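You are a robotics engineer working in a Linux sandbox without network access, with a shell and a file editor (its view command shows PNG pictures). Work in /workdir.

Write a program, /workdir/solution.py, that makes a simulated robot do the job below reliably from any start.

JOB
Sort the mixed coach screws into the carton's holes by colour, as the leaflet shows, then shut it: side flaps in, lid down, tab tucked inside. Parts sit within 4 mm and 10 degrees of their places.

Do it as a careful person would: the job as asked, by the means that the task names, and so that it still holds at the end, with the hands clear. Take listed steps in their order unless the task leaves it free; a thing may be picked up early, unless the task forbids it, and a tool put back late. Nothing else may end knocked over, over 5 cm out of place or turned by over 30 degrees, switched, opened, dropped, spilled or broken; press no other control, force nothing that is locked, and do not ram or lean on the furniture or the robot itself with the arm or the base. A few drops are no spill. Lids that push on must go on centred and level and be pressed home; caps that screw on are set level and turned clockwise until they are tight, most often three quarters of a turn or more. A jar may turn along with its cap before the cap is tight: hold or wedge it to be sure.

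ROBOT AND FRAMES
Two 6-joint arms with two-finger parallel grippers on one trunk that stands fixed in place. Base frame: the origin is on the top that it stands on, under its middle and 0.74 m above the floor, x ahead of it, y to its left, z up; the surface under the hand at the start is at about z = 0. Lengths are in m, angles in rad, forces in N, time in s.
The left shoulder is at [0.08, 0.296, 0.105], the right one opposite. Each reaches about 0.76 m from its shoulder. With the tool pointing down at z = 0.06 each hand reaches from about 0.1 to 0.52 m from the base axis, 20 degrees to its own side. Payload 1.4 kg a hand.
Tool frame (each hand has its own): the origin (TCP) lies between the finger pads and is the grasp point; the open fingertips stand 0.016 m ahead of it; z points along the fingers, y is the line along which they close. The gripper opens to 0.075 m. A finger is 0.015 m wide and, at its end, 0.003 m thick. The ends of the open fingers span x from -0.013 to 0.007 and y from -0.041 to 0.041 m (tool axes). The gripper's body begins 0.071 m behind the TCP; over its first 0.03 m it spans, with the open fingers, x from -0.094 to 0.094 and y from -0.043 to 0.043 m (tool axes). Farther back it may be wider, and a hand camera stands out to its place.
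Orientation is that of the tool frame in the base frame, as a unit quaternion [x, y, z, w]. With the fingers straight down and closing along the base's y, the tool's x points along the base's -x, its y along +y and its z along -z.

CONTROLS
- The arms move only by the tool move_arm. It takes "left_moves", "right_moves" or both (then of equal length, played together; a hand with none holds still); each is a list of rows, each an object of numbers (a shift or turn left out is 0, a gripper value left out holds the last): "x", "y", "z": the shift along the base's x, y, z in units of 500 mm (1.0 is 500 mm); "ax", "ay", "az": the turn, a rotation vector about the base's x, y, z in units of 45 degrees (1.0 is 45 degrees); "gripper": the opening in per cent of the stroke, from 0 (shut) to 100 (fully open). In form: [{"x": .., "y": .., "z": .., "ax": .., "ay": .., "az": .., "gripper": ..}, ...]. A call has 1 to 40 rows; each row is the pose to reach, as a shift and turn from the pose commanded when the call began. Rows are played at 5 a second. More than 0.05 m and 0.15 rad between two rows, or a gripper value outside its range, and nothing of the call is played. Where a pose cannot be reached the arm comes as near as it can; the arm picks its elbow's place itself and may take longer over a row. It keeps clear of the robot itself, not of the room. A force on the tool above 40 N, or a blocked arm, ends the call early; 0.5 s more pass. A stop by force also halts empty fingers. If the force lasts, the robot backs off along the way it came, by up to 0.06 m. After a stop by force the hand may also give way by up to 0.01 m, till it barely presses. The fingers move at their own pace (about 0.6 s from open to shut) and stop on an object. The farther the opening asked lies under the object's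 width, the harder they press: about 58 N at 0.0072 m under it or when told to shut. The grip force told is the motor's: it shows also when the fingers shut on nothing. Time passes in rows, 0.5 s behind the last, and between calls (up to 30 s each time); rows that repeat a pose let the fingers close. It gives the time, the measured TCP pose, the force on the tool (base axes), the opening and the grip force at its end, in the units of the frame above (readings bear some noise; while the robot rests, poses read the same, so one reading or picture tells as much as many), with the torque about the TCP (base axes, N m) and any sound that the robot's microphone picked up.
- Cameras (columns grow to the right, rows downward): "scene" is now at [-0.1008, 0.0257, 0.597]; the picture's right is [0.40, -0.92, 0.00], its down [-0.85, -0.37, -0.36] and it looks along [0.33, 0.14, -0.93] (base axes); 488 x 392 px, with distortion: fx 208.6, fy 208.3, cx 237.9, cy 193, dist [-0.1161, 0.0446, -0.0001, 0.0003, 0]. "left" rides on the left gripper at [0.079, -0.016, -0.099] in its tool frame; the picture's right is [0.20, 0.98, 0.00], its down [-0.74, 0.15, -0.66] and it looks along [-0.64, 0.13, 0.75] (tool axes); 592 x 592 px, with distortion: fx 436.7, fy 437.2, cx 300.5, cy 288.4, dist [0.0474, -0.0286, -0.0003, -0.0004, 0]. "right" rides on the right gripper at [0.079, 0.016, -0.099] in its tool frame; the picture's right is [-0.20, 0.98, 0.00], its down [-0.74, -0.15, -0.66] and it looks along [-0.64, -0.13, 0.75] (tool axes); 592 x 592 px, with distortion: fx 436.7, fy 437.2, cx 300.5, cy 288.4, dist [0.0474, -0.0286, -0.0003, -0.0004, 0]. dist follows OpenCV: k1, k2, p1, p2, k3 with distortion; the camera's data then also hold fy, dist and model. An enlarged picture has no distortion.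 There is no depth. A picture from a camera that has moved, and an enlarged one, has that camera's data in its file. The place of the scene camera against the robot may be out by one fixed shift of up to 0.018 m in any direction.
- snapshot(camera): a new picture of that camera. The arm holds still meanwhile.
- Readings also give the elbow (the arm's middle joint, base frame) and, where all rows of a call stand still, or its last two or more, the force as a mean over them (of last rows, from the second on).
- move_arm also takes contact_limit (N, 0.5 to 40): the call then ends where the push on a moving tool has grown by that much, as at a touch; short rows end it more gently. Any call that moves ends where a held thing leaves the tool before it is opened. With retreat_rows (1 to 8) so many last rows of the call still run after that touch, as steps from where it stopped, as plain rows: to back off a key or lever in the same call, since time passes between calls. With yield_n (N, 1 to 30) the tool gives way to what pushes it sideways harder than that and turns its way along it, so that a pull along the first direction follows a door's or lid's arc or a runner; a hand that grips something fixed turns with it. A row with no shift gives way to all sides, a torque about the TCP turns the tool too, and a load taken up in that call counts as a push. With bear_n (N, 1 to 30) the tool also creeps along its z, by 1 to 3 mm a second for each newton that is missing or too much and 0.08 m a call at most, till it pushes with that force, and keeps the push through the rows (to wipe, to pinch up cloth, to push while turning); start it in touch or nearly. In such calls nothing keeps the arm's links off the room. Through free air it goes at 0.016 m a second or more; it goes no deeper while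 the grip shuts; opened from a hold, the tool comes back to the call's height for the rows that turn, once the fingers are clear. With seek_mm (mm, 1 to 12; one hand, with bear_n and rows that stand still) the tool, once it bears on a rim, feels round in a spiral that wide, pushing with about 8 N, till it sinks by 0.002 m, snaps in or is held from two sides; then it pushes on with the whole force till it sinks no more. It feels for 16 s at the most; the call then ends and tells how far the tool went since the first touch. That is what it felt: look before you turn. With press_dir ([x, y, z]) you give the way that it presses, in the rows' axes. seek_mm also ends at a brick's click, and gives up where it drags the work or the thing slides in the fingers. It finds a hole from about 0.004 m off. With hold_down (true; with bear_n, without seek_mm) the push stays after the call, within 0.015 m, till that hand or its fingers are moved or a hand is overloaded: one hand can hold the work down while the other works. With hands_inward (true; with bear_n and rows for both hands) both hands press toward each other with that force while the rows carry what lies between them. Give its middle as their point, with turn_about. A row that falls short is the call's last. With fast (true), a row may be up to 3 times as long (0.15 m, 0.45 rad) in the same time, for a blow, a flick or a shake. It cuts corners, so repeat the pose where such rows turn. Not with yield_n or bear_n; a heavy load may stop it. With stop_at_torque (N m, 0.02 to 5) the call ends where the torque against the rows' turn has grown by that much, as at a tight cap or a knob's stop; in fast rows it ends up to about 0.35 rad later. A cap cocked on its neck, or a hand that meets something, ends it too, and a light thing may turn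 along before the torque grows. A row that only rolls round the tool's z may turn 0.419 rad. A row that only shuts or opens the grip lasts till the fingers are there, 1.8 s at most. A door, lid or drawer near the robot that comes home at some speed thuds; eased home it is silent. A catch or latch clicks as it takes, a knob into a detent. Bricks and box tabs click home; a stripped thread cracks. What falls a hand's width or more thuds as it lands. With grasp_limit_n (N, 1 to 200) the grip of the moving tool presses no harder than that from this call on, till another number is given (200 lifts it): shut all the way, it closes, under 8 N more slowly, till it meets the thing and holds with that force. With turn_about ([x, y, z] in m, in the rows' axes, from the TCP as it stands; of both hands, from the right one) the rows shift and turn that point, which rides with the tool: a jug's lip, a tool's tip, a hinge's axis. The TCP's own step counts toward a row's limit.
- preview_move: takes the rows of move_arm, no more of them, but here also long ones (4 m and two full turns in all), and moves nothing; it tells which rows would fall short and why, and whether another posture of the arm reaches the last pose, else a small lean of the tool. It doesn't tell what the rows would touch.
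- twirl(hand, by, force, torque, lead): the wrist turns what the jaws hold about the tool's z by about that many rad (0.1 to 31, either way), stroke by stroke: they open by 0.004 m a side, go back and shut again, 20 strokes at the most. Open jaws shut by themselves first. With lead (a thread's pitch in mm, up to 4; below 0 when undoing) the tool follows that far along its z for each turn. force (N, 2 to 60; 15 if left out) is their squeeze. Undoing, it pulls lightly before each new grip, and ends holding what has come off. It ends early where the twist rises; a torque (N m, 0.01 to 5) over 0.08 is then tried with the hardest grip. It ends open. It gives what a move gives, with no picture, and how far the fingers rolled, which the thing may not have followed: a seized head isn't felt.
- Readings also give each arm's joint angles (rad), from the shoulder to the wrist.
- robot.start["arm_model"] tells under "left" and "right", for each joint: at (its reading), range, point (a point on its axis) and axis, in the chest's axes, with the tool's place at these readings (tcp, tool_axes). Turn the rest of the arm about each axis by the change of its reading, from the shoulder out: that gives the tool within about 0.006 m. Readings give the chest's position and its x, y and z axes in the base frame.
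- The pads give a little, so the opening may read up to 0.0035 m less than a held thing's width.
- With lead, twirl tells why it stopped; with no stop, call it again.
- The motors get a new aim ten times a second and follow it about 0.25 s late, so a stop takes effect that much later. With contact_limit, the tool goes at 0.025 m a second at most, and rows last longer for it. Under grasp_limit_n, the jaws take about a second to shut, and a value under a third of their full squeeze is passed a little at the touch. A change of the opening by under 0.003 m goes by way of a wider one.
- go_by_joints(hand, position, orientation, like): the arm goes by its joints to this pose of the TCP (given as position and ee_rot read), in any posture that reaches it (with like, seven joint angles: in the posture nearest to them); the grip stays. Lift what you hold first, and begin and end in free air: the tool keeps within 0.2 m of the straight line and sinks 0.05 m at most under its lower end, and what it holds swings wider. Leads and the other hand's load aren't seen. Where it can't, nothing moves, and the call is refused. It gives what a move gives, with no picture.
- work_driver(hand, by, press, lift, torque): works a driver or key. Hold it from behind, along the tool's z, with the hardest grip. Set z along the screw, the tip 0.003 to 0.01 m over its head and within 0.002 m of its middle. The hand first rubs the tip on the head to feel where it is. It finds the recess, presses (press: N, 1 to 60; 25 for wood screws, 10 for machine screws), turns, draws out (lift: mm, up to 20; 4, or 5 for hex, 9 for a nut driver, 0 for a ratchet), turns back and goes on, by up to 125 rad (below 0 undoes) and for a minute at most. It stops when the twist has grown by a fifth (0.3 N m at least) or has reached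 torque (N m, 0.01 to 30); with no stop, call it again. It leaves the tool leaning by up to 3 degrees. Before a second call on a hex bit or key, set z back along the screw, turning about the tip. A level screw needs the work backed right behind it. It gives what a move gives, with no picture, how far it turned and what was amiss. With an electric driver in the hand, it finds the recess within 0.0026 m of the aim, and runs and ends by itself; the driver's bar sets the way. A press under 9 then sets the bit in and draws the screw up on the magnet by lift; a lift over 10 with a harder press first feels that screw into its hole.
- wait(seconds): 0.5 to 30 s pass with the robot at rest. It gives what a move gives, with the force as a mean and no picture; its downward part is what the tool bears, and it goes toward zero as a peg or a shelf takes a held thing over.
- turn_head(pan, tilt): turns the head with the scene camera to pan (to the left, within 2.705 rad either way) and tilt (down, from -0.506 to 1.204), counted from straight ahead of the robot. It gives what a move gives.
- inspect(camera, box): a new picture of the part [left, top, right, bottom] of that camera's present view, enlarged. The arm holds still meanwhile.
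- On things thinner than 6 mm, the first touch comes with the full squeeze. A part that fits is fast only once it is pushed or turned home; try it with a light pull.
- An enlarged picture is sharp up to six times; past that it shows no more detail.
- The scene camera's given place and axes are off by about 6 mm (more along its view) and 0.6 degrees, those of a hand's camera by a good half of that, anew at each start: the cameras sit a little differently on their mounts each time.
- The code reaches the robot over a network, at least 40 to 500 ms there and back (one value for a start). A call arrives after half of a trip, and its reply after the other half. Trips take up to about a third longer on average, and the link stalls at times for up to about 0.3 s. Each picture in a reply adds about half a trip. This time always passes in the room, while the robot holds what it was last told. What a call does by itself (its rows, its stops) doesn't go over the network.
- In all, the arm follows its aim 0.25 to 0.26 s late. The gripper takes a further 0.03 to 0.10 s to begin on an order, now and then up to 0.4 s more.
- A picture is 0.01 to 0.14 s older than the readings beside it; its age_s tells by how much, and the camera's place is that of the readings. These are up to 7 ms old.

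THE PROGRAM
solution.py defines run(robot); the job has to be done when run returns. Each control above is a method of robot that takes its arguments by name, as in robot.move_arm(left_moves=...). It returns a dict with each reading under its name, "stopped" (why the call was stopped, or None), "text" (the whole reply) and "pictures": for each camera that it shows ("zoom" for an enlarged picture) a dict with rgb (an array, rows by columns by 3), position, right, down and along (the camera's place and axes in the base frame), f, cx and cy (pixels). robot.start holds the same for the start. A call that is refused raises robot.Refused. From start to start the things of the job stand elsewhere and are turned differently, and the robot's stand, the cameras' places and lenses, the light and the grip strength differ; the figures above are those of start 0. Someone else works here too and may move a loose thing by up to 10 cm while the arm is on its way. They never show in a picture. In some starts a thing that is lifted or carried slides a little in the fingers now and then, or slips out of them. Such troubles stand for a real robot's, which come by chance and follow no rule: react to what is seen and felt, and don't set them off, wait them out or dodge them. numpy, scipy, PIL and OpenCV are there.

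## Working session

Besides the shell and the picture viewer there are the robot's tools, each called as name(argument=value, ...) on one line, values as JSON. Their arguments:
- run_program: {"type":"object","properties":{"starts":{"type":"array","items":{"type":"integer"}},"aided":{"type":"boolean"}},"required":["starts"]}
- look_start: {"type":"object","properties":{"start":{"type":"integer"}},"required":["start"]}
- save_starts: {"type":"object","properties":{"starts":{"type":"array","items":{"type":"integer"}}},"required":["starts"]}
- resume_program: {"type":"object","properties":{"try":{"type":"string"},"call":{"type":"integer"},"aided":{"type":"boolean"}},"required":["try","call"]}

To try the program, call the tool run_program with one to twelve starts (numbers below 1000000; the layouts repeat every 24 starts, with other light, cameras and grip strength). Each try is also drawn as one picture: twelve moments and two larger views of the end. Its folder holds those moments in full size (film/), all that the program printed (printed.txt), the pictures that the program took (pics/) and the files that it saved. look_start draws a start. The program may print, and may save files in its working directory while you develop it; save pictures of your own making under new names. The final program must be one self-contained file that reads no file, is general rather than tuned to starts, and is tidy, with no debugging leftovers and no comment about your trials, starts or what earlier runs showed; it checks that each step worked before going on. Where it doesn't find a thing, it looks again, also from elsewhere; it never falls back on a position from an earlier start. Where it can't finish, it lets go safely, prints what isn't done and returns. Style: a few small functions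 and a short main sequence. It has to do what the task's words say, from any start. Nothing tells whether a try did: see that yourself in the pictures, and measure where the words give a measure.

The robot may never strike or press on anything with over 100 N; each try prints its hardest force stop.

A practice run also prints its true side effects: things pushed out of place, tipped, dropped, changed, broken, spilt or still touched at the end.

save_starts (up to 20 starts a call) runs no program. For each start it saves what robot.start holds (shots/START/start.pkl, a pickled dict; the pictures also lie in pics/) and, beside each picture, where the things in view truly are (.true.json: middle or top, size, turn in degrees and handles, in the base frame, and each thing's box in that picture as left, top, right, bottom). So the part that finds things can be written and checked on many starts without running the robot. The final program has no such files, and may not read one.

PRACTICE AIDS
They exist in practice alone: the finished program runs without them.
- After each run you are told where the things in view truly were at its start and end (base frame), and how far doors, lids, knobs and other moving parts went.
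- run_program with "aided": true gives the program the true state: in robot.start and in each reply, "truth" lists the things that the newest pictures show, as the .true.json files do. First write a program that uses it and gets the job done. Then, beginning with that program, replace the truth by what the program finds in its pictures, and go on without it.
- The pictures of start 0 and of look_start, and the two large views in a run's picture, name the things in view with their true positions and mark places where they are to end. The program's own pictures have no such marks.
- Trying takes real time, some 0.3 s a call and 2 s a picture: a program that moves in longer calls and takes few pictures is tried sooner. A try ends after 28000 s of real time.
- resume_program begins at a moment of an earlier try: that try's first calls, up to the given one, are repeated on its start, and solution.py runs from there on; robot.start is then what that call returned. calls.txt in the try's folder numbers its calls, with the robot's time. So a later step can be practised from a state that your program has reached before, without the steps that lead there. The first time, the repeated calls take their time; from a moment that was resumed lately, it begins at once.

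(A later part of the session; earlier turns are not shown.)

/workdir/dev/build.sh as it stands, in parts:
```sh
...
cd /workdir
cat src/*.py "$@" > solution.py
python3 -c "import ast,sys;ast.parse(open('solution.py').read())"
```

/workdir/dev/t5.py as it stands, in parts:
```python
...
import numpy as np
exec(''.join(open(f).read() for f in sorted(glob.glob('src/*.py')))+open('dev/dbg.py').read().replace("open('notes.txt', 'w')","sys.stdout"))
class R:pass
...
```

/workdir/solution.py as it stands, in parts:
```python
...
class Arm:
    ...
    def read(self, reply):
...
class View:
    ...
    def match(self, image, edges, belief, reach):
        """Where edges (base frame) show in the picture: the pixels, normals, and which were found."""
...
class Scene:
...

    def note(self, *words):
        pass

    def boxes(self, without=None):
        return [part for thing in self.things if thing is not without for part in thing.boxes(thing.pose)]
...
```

```bash
cd /workdir; cat src/h_sort.py src/z_main.py
```

```text
# ---------------------------------------------------------------- sorting

def in_hand(lean):
    """The pose in the tool frame of an upright screw taken with this lean."""
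    return frame(GRIP_POINT, attitude(0, lean).T @ attitude(0))


def ease(arm, poses, obstacles, gap, held=None, wanted=5 * MM):
    """How well an arm reaches these poses: 1 at best, under 0 if it does not or would touch something."""
    worst, joints = 1, None
    for pose in poses:
        joints = arm.solve(pose, joints)
        worst = min(worst, (arm.chain.margin(joints) - 0.03) / 0.15)
        if worst < 0:
            break
        worst = min(worst, arm.room(joints, obstacles, gap, held) / wanted,
                    *(0.1 + np.abs(joints - shunned).max() / 0.3 for shunned in arm.shunned))
    return worst


def easiest(ways, rate, trouble):
    """The first of some ways that is easy to go, or else the easiest one."""
    best = (0, None)
    for way in ways:
        best = max(best, (rate(way), way), key=lambda pair: pair[0])
        if best[0] > 0.9:
            break
    if best[0] <= 0:
        raise Trouble(trouble)
    return best[1]


def best_grip(arm, screw, held, obstacles, gap):
    """Of the six ways to hold a standing screw by its flats, the best: its ease and the tool's pose."""
    ways = []
    for turn in np.arange(6) * 60 * DEG:
        tool = screw @ frame(turn=(0, 0, turn)) @ inverse(held)
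        score = ease(arm, [raised(tool, height * MM) for height in (35, 2, 15)], obstacles, gap)
        ways.append((score - 0.1 * abs(arm.solve(tool)[5]) if score > 0 else score, tool))
    return max(ways, key=lambda way: way[0])


def plan(scene, colour, arms):
    """Choose a screw of this colour, its hole, the arm and its lean."""
    carton, choices = scene.carton, []
    holes = [hole for hole, name in enumerate(HOLE_COLOURS) if name == colour and hole not in carton.screws]
    for arm, lean in itertools.product(arms, (8, 15, 22, 29, 36, 43)):
        obstacles, held = scene.obstacles(arm, resting=True), in_hand(lean)
        picks = [(best_grip(arm, block.screw(socket), held, obstacles, PICK_GAP)[0], block, socket)
                 for block in scene.blocks for socket, name in block.screws.items()
                 if name == colour and scene.nearest_arm(block) is arm]
        if picks:
            pick_ease, block, socket = max(picks, key=lambda pick: pick[0])
            for hole in holes:
                place_ease, _ = best_grip(arm, carton.screw(hole), held, obstacles, RELEASE_GAP)
                near = HOLES[hole][0] * (1 if arm.side == "right" else -1)
                score = min(pick_ease, place_ease)
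                choices.append((score > 0, score + 30 * near - abs(lean - 22) / 100, arm, lean, block, socket, hole))
    return max(choices, key=lambda choice: choice[:2], default=(False,))


def above(arm, pose, least=30 * MM, most=65 * MM):
    """The pose straight above this one, as high as the arm comfortably goes."""
    heights = np.arange(most, least, -5 * MM)
    fits = (height for height in heights if arm.chain.margin(arm.solve(raised(pose, height))) > 0.04)
    return raised(pose, next(fits, least))


def viewpoint(arm, thing, heading, lean=20, wanted=20 * MM):
    """A tool pose, turned about as asked, from which the hand's camera has the thing in view."""
    target, obstacles = apply(thing.pose, (0, 0, thing.level)), arm.scene.obstacles(arm)
    poses = (tool_at(target, attitude(heading + swing, lean + tip), apply(arm.mount, np.array([0, -up, 0.94]) * far))
             for up, swing, tip, far in itertools.product(
                 (0.35, 0.5, 0.1), (0, 25, -25, 50, -50, 80, -80), (0, 12, -12, 24), (0.21, 0.24, 0.27)))
    return easiest(poses, lambda pose: ease(arm, [pose], obstacles, PICK_GAP, arm.held, wanted),
                   f"the {arm.side} hand gets no view of the {thing.name}")


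def heading_of(tool):
    """The heading and the lean of a tool pose."""
    return np.arctan2(-tool[0, 1], tool[1, 1]) / DEG, np.arcsin(-tool[2, 0]) / DEG


def check(arm, thing, **search):
    """Look at a thing with the hand's camera; it must be about where it was."""
    view = arm.scene.look(arm)
    if not view.locate(thing, **search):
        raise Trouble(f"the {thing.name} is not where it was")
    return view


def calibrate(arm):
    """Learn the errors of an arm's readings by looking at the carton from two sides."""
    carton = arm.scene.carton
    away = carton.pose[:2, 3] - arm.chain.points[0, :2]
    for swing in (-25, 25):
        arm.travel(viewpoint(arm, carton, np.arctan2(away[1], away[0]) / DEG + swing, wanted=35 * MM))
        check(arm, carton, reach=45 * MM)


def pick(arm, block, socket, lean):
    """Take a screw out of its block."""
    scene, held = arm.scene, in_hand(lean)

    def grip_pose():
        score, tool = best_grip(arm, block.screw(socket), held, scene.obstacles(arm), PICK_GAP)
        if score < 0:
            raise Trouble("the screw is out of reach")
        return tool

    arm.grip(PICK_GAP)
    arm.travel(viewpoint(arm, block, *heading_of(grip_pose())))
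    check(arm, block)
    place = inverse(block.pose) @ grip_pose()
    arm.travel(raised(block.pose @ place, 25 * MM))
    check(arm, block, reach=8 * MM, turn=2.5 * DEG)
    if arm.go(block.pose @ place, step=5 * MM, contact_limit=15):
        raise Trouble("the fingers met something above the screw")
    arm.settle(block.pose @ place)
    held[[0, 2], 3] = apply(inverse(arm.pose), block.screw(socket)[:3, 3])[[0, 2]]
    arm.grip(0)
    scene.note("gripped", arm.gap, held[:3, 3] / MM)
    if abs(arm.gap - HEAD_FLATS) > 2.5 * MM:
        arm.grip(PICK_GAP)
        raise Trouble("the fingers did not get the screw by its head")
    arm.held, arm.colour = held, block.screws.pop(socket)
    arm.go(above(arm, arm.pose), step=8 * MM)


def place(arm, thing, hole):
    """Put the held screw into a hole of the carton or a block."""
    scene = arm.scene

    def grip_pose():
        score, tool = best_grip(arm, thing.screw(hole), arm.held, scene.obstacles(arm), RELEASE_GAP)
        if score < 0:
            raise Trouble("the hole is out of reach")
        return tool

    def height():
        return arm.pose[2, 3] - seat[2, 3]

    arm.travel(viewpoint(arm, thing, *heading_of(grip_pose())))
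    check(arm, thing)
    seat = inverse(thing.pose) @ grip_pose()
    arm.travel(above(arm, thing.pose @ seat))
    for shift in ((0, 0), (0, 0), (2.5, 0), (-2.5, 0), (0, 2.5), (0, -2.5), (5, 0), (-5, 0)):
        aim = seat @ frame(np.array([*shift, 0]) * MM)
        arm.go(raised(thing.pose @ aim, 31 * MM))
        check(arm, thing, reach=8 * MM, turn=2.5 * DEG)
        arm.settle(raised(thing.pose @ aim, 29 * MM))
        scene.note("over hole", hole)
        arm.go(raised(thing.pose @ aim, 12 * MM), step=3 * MM)
        scene.note("probe", arm.force, difference(thing.pose @ seat, arm.pose)[:3] / MM)
        if height() < 19.5 * MM:
            break
    else:
        raise Trouble("the screw does not go into its hole")
    arm.go(raised(arm.pose, -height()), step=4 * MM)
    scene.note("seated", arm.force, difference(thing.pose @ seat, arm.pose)[:3] / MM)
    arm.held, thing.screws[hole] = None, arm.colour
    arm.grip(RELEASE_GAP)
    scene.belief.drift(thing.name, (1 * MM, 1 * MM, 0.5 * DEG))
    arm.go(above(arm, arm.pose))


def put_back(scene):
    """Return a screw that a hand still holds to a free socket."""
    for arm in scene.arms.values():
        if arm.held is not None:
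            scene.rest(but=arm)
            spots = [(block, socket) for block in scene.blocks for socket in range(4) if socket not in block.screws]
            place(arm, *easiest(spots, lambda spot: best_grip(
                arm, spot[0].screw(spot[1]), arm.held, scene.obstacles(arm), RELEASE_GAP)[0], "no socket is in reach"))


def sort(scene):
    """Bring the screws from the blocks to the carton, in the leaflet's order."""
    carton = scene.carton
    if min(carton.flaps.values()) <= AJAR:
        return
    put_back(scene)
    missing = [colour for hole, colour in enumerate(HOLE_COLOURS) if hole not in carton.screws]
    for arm in reversed(scene.arms.values()) if missing else ():
        scene.rest(but=arm)
        calibrate(arm)
    for colour in missing:
        choice = plan(scene, colour, [arm])
        if not choice[0]:
            choice = plan(scene, colour, scene.arms.values())
        if not choice[0]:
            raise Trouble(f"no {colour} screw can be brought to its hole")
        _, score, arm, lean, block, socket, hole = choice
        scene.note("plan", colour, arm.side, lean, block.name, socket, hole, score)
        scene.rest(but=arm)
        pick(arm, block, socket, lean)
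        place(arm, carton, hole)
    view = scene.review()
    scene.note("a", "filled")
    if not all(view.hole_is_filled(carton, hole) for hole in range(len(HOLES))):
        raise Trouble("a hole of the carton is empty")


# ---------------------------------------------------------------- the job

def stand_up(scene):
    """Draw both hands back and up, away from the things, and find their cameras' places."""
    paths = {}
    for side, arm in scene.arms.items():
        drawn_back = np.r_[arm.joints[0], -0.5, arm.joints[2:]]
        paths[arm] = arm.glide(arm.joints, drawn_back) + arm.glide(drawn_back, REST[side])
    scene.play(paths, 0)
    for arm in scene.arms.values():
        backdrop = scene.look(arm)
        arm.grip(STROKE)
        scene.look(arm).fingertips(backdrop)


def withdraw(scene):
    """Lift the hands off whatever they were at, and stand the arms up."""
    for arm in scene.arms.values():
        arm.shunned.append(arm.joints)
        if arm.pose[2, 3] < 0.1:
            arm.go(above(arm, arm.pose, least=0))
    scene.rest()


def give_up(scene):
    """Let go safely and tell what is not done."""
    for step in (withdraw, put_back, withdraw):
        with contextlib.suppress(Trouble, scene.robot.Refused):
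            step(scene)
    missing = [colour for hole, colour in enumerate(HOLE_COLOURS) if hole not in scene.carton.screws]
    print(f"Not done: the carton is not shut. Screws still to sort: {', '.join(missing) or 'none'}.")


def run(robot):
    scene = Scene(robot)
    for attempt in range(ATTEMPTS):
        try:
            if attempt:
                withdraw(scene)
            else:
                stand_up(scene)
            scene.survey(*LOOKOUTS[attempt % len(LOOKOUTS)])
            sort(scene)
            shut(scene)
            print("The screws are sorted and the carton is shut.")
            return
        except (Trouble, robot.Refused) as trouble:
            print(f"Looking things over again: {trouble}.")
            scene.note("TROUBLE", trouble)
    give_up(scene)
```

```bash
cd /workdir; cat src/i_shut.py
```

```text
# ---------------------------------------------------------------- shutting

def touching(arm, part, angle, spot, turn, finger):
    """The tool pose in which a finger touches a card at this angle, with its tip over a spot (mm) of the card.

    `finger` is where that finger stands along the tool's y; 0 means both, shut.
    """
    carton, balls = arm.scene.carton, hand_balls(2 * abs(finger), arm.side)
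    card = carton.pose @ hinge(part, {**carton.angles, part: angle})
    tool = tool_at(apply(card, np.array([*spot, 0]) * MM), turn, FINGERTIP + (0, finger, 0))
    balls = placed(inverse(card) @ tool, balls[(balls[:, 1] * finger >= 0) & (balls[:, 2] > -50 * MM)])
    half = np.array(CARDS[part]) * (MM, MM / 2)
    aside = np.linalg.norm(np.maximum(np.abs(balls[:, :2] - (0, half[1])) - half, 0), axis=1)
    over = aside < balls[:, 3]
    return frame(card[:3, 2] * (np.sqrt(balls[over, 3] ** 2 - aside[over] ** 2) - balls[over, 2]).max()) @ tool


def sweep(arm, part, end, *way):
    """The poses that bring a finger behind an open card and push it along its arc."""
    start = OPEN[part] + 8 / CARDS[part][1] / DEG
    poses = [touching(arm, part, angle, *way) for angle in np.linspace(start, end, 12)]
    return [poses[0] @ frame((0, 0, -30 * MM))] + poses


def slant(arm, part, spot, turn, finger):
    """The angle at which a finger meets an open card."""
    card = arm.scene.carton.pose @ hinge(part, OPEN)
    tip = apply(inverse(card) @ touching(arm, part, OPEN[part], spot, turn, finger), FINGERTIP + (0, finger, 0)) / MM
    return np.arctan2(tip[2] - 2.5, CARDS[part][1] - tip[1]) / DEG


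def lengthwise(arm, swing, lean, roll=0):
    """The tool's rotation that looks along the carton from this arm's end of it."""
    return attitude(yaw_of(arm.scene.carton.pose) / DEG + (0 if arm.side == "left" else 180) + swing, lean, roll)


def choose(scene, ways, avoided=()):
    """An easy one of some ways (arm, gap, poses), with its poses in the carton's frame.

    Of the carton, only the boxes in `avoided` are in the way.
    """
    def rate(way):
        arm, gap, poses = way
        boxes, balls = scene.obstacles(arm, without=scene.carton, resting=True)
        return ease(arm, poses, ([*boxes, *avoided], balls), gap, wanted=8 * MM)

    arm, gap, poses = easiest(ways, rate, "no hand gets at the carton to shut it")
    scene.note("way", "", rate((arm, gap, poses)), arm.side, heading_of(poses[2]))
    return arm, gap, [inverse(scene.carton.pose) @ pose for pose in poses]


def flap_ways(scene, part):
    carton = scene.carton
    for arm in sorted(scene.arms.values(), key=lambda arm: arm.side != part):
        ways = []
        for swing, lean, roll, x, finger in itertools.product(
                range(-180, 180, 30), (-10, 0, 15, 30, 45), (0, -15, 15), (0, -20, 20), (0, -0.035, 0.035)):
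            way = (x, 24), lengthwise(arm, swing, lean, roll), finger
            ways.append((slant(arm, part, *way), abs(x) / 10 + abs(roll) / 5, way))
        for angle, _, way in sorted(ways, key=lambda way: max(way[0], 30) + way[1]):
            if angle < 58 and arm.chain.margin(arm.solve(touching(arm, part, 12, *way))) > 0.03:
                yield arm, 2 * abs(way[2]), sweep(arm, part, 12, *way)


def lid_ways(scene):
    """Along the lid's arc until it meets the flaps, then straight down, which drags the carton least."""
    for roll, swing, x, lean, side in itertools.product(
            (0, 12, -12), (0, 20, -20, 40, -40), (0, -25, 25), (20, 32, 8, 44), ("right", "left")):
        arm = scene.arms[side]
        poses = sweep(arm, "lid", 60, (x, 78), lengthwise(arm, swing, lean, roll), 0)
        yield arm, 0, poses + [raised(poses[-1], -depth * MM) for depth in (25, 58)]


def tuck_ways(scene, shift):
    """The open hand astride the lid's front half: one finger holds the lid down, the other pushes the tab in."""
    for x, lean, side in itertools.product((15, 35, 0, -20), (30, 38, 45), ("right", "left")):
        arm, way = scene.arms[side], 1 if side == "right" else -1
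        place, turn = scene.carton.pose, lengthwise(arm, way * 15, lean)
        yield arm, 74.5 * MM, [tool_at(apply(place, np.array([way * x, (front + rear) / 2 + shift, z]) * MM), turn, FINGER_CORNER)
                             for front, rear, z in TUCK]


def approach(arm, gap, poses):
    """Look at the carton with the hand's camera and go to the first of some poses in its frame."""
    scene = arm.scene
    scene.rest(but=arm)
    arm.grip(gap)
    arm.travel(viewpoint(arm, scene.carton, heading_of(scene.carton.pose @ poses[0])[0]))
    check(arm, scene.carton)
    arm.travel(scene.carton.pose @ poses[0])
    return [scene.carton.pose @ pose for pose in poses]


def fold_flap(scene, part):
    """Fold a flap in and hold it down until its crease has given."""
    arm, gap, poses = choose(scene, flap_ways(scene, part), scene.carton.boxes(scene.carton.pose, without=part))
    poses = approach(arm, gap, poses)
    arm.go(*poses[1:], step=8 * MM)
    arm.press(raised(poses[-1], -8.5 * MM), step=1.5 * MM)
    scene.robot.wait(seconds=5)
    scene.note("a", part)
    arm.go(arm.pose @ frame((0, 0, -50 * MM)), step=8 * MM)
    scene.carton.flaps[part] = AJAR
    scene.note("a", part)


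def fold_lid(scene):
    """Bring the lid down over the flaps, slowly where they resist, and crease it so that it stays ajar."""
    arm, gap, poses = choose(scene, lid_ways(scene))
    *arc, past_flaps, low = approach(arm, gap, poses)
    arm.go(*arc[1:], step=8 * MM)
    scene.note("a", "lid top")
    arm.press(past_flaps, step=0.28 * MM)
    scene.note("a", "past flaps")
    scene.carton.expect_lid(AJAR)
    scene.carton.flaps.update(left=0, right=0)
    arm.press(low, step=2 * MM)
    scene.robot.wait(seconds=5)
    scene.note("a", "low")
    arm.go(raised(low, 60 * MM), step=6 * MM)
    scene.note("a", "lid")


def tuck(scene, shift):
    """Push the tab behind the front wall and press the lid home."""
    arm, gap, poses = choose(scene, tuck_ways(scene, shift))
    approach(arm, gap, poses)
    check(arm, scene.carton, reach=8 * MM, turn=2.5 * DEG)
    for (front, rear, z), pose in zip(TUCK[1:], poses[1:]):
        move = arm.press if z < 65 else arm.go
        move(scene.carton.pose @ pose, step=(2.5 if z < 100 else 6) * MM, gap=(rear - front) * MM / np.cos(15 * DEG))
        scene.note("a", front, rear, z, arm.force)


def shut(scene):
    """Fold in the flaps, bring the lid down and tuck its tab in, as far as that is still to do."""
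    carton = scene.carton
    if not carton.covered:
        for part in carton.flaps:
            if carton.flaps[part] > AJAR:
                fold_flap(scene, part)
        view = scene.review()
        carton.flaps = {part: AJAR if view.flap_is_folded(carton, part) else OPEN[part] for part in carton.flaps}
        if max(carton.flaps.values()) > AJAR:
            raise Trouble("a flap did not stay folded")
        fold_lid(scene)
        scene.review()
    scene.note("a", "lid seen", carton.angles["lid"])
    if carton.angles["lid"] > HOME:
        tuck(scene, next(carton.shifts))
        scene.review()
        scene.note("a", "lid seen", carton.angles["lid"])
    if carton.angles["lid"] > HOME:
        raise Trouble("the lid is not home")
```

```bash
cd /workdir; cat > dev/final.sh <<'EOF'
#!/bin/bash
cd /workdir
python3 - <<'PY'
import glob,re,ast
t=''.join(open(f).read() for f in sorted(glob.glob('src/*.py')))
t=t.replace('''    def note(self, *words):
        pass

''','')
t='\n'.join(l for l in t.split('\n') if not re.match(r'\s*(self\.)?(scene\.)?note\(',l))
t=re.sub(r'\n{4,}','\n\n\n',t)
ast.parse(t); assert 'note(' not in t
open('solution.py','w').write(t)
PY
wc -l solution.py
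EOF
chmod +x dev/final.sh; dev/final.sh; python3 -m pyflakes solution.py 2>&1 | head; awk 'length>120' solution.py | wc -l; cat dev/dbg.py; cat dev/drop.py dev/x5.py
```

```text
1270 solution.py
python3.13: No module named pyflakes
5


# ======== development harness (not part of the final program)
import pickle, time, traceback, os
np.set_printoptions(precision=2, suppress=True, linewidth=200)
SCENE, STATES, BASE = [], {}, [0]
_scene_init = Scene.__init__
def _scene_init2(s, r): _scene_init(s, r); SCENE[:] = [s]
Scene.__init__ = _scene_init2
def dump_state(s):
    return dict(belief=(dict(s.belief.slots), s.belief.mean.copy(), s.belief.cov.copy()), things=[t.name for t in s.things],
                screws={t.name: dict(t.screws) for t in [s.carton] + s.blocks}, angles=dict(s.carton.angles),
                arms={k: (a.joints.copy(), a.gap, None if a.held is None else a.held.copy(), a.force, a.colour) for k, a in s.arms.items()},
                overview=OVER[0])
OVER = [None]
def load_state(s, st):
    s.belief.slots, s.belief.mean, s.belief.cov = dict(st['belief'][0]), st['belief'][1].copy(), st['belief'][2].copy()
    allt = {t.name: t for t in [s.carton, s.leaflet] + s.blocks}
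    s.things = [allt[n] for n in st['things']]
    for n, v in st['screws'].items(): allt[n].screws = dict(v)
    s.carton.flaps = {k: st['angles'][k] for k in ('left', 'right')}
    if 'lid' not in s.belief.slots: s.carton.expect_lid(st['angles']['lid'])
    for k, v in st['arms'].items(): a = s.arms[k]; a.joints, a.gap, a.held, a.force = v[:4]; a.colour = (v[4:] or [None])[0]
    if st['overview'] is not None: OVER[0] = st['overview']; s.overview = View(s, st['overview'])
class Recorder:
    def __init__(s, robot):
        s._r = robot; s.start = robot.start; s.Refused = robot.Refused; s.log = []; s.truth = robot.start.get('truth', []); s.time = 0
    def __getattr__(s, name):
        def call(**kw):
            if SCENE: STATES[BASE[0] + len(s.log)] = dump_state(SCENE[0])
            r = getattr(s._r, name)(**kw)
            if name == 'snapshot' and kw['camera'] == 'scene': OVER[0] = r['pictures']['scene']
            s.log.append((name, kw, r)); s.truth = r.get('truth', s.truth); s.time = r.get('time', s.time)
            if r.get('stopped'): NOTE.write('   STOP %s\n' % r['stopped'])
            for l in r['text'].split('\n'):
                if 'sound' in l.lower() or 'heard' in l.lower(): NOTE.write('   TEXT %s\n' % l[:300])
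            return r
        return call
NOTE = open('notes.txt', 'w')
def _fmt(w):
    if isinstance(w, (float, np.floating)): return '%.3g' % w
    if isinstance(w, (list, tuple)): return '[' + ' '.join(map(_fmt, w)) + ']'
    return str(w)
def _true_carton(s):
    t = [t for t in s.robot.truth if t['name'] == 'coach screw carton']
    return on_table(*t[0]['centre'][:2], t[0]['yaw'] * DEG) if t else None
def _now(t):
    if 'now' in t: return t['now']
    for v in t.values():
        if isinstance(v, dict) and 'now' in v: return v['now']
def _note(s, *words):
    extra = ''
    if words[0] == 'locate':
        p = s.belief[words[2]] if words[2] in s.belief.slots else None
        ts = [t for t in s.robot.truth if t['name'] in ('coach screw carton', 'screw block') and np.linalg.norm(p[:2] - t['centre'][:2]) < .05]
        if ts: extra = ' prior err %s %.1f' % ((p[:2] - ts[0]['centre'][:2]) / MM, p[2] / DEG - ts[0]['yaw'])
    if words[0] in ('over hole', 'seated', 'plan', 'truth') and _true_carton(s) is not None:
        C = inverse(_true_carton(s))
        for t in s.robot.truth:
            if t['name'].endswith('coach screw'):
                p = apply(C, t['centre']) / MM
                if abs(p[0]) < 90 and abs(p[1]) < 60: extra += ' %s%s t%s y%.0f' % (t['name'][0], p.round().astype(int), t['tilt'], (t['yaw'] - yaw_of(inverse(C)) / DEG + 30) % 60 - 30)
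    if words[0] == 'a':
        for t in s.robot.truth:
            if t['name'] == 'coach screw carton': extra += ' C%s %s' % (np.round(np.array(t['centre'][:2]) * 1000).astype(int), t['yaw']) + (' tilt %s' % t['tilt'] if t.get('tilt') else '')
        for key, word in (('L', 'left coach'), ('R', 'right coach'), ('lid', 'carton lid'), ('tab', 'carton tab')):
            for t in s.robot.truth:
                if word in t['name']: extra += ' %s %s' % (key, _now(t))
    NOTE.write('#%d t%.0f %s%s\n' % (s.robot._r.i if isinstance(getattr(s.robot._r, '__dict__', {}).get('i'), int) else BASE[0] + len(s.robot.log), s.robot.time, ' '.join(map(_fmt, words)), extra)); NOTE.flush()
Scene.note = _note
_run = run
def run(robot):
    rec = Recorder(robot); t0 = time.time()
    try: _run(rec)
    except Exception: traceback.print_exc(file=NOTE); print(traceback.format_exc()[-300:])
    NOTE.write('real %.0f s cpu %.0f\n' % (time.time() - t0, time.process_time())); NOTE.flush()
    pickle.dump((rec.start, rec.log), open('log.pkl', 'wb'))
    STATES[BASE[0] + len(rec.log)] = dump_state(SCENE[0]); pickle.dump((rec.start, STATES), open('states.pkl', 'wb'))


# ======== practice hook: let go of the screw after so many rows of its carry
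DROP = {'rows': None}
_play = Scene.play
def _play_drop(s, paths, gap=None, **options):
    arm = next(iter(paths)); path = paths[arm]
    if DROP['rows'] is None or arm.held is None: return _play(s, paths, gap, **options)
    if DROP['rows'] >= min(len(path), 36): DROP['rows'] -= min(len(path), 36); return _play(s, paths, gap, **options)
    k, DROP['rows'] = DROP['rows'], None
    rows = arm.rows([arm.joints] + path[:k + 3], None)
    for r in rows[k:]: r['gripper'] = 30.0
    arm.held = None; s.note('DROP at', arm.chain.pose(path[k], arm.errors)[:3, 3] / MM)
    arm.read(s.robot.move_arm(**{arm.side + '_moves': rows}))
    raise Trouble('let go for practice')
Scene.play = _play_drop
def lying(s):
    C = inverse(_true_carton(s)) if _true_carton(s) is not None else np.eye(4)
    return ['%s%s tilt %s' % (t['name'][0], (apply(C, t['centre']) / MM).round().astype(int), t.get('tilt')) for t in s.robot.truth
            if t['name'].endswith('coach screw') and (t.get('tilt', 0) > 10 or t['centre'][2] > .032)]
def _run(rec):
    s = Scene(rec); stand_up(s); s.survey(0.3, 0); rng = np.random.default_rng(int(abs(rec.start['left_ft_force'][0]) * 1000 + rec.start['left_position'][0] * 1e5))
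    def shots(tag):
        s.rest(); s.overview = s.look()
        for th in (s.carton, *s.blocks): s.zoom(apply(th.pose, (0, 0, th.level)), 160 * MM)
        s.note(tag, *lying(s))
    for arm in reversed(s.arms.values()): s.rest(but=arm); calibrate(arm)
    shots('REF')
    for n, colour in enumerate(HOLE_COLOURS):
        try:
            choice = plan(s, colour, [arm])
            if not choice[0]: choice = plan(s, colour, s.arms.values())
            _, score, arm, lean, block, socket, hole = choice
            s.rest(but=arm); drop = rng.random() < 0.6
            if drop and n and not last: shots('REF')
            last = drop; DROP['rows'] = None
            pick(arm, block, socket, lean)
            DROP['rows'] = int(rng.integers(0, 24)) if drop else None
            place(arm, s.carton, hole); last = False
        except Trouble as e:
            s.note('TROUBLE', e); arm.held = None; withdraw(s); arm.shunned = []; shots('AFTER ' + colour); last = True
```

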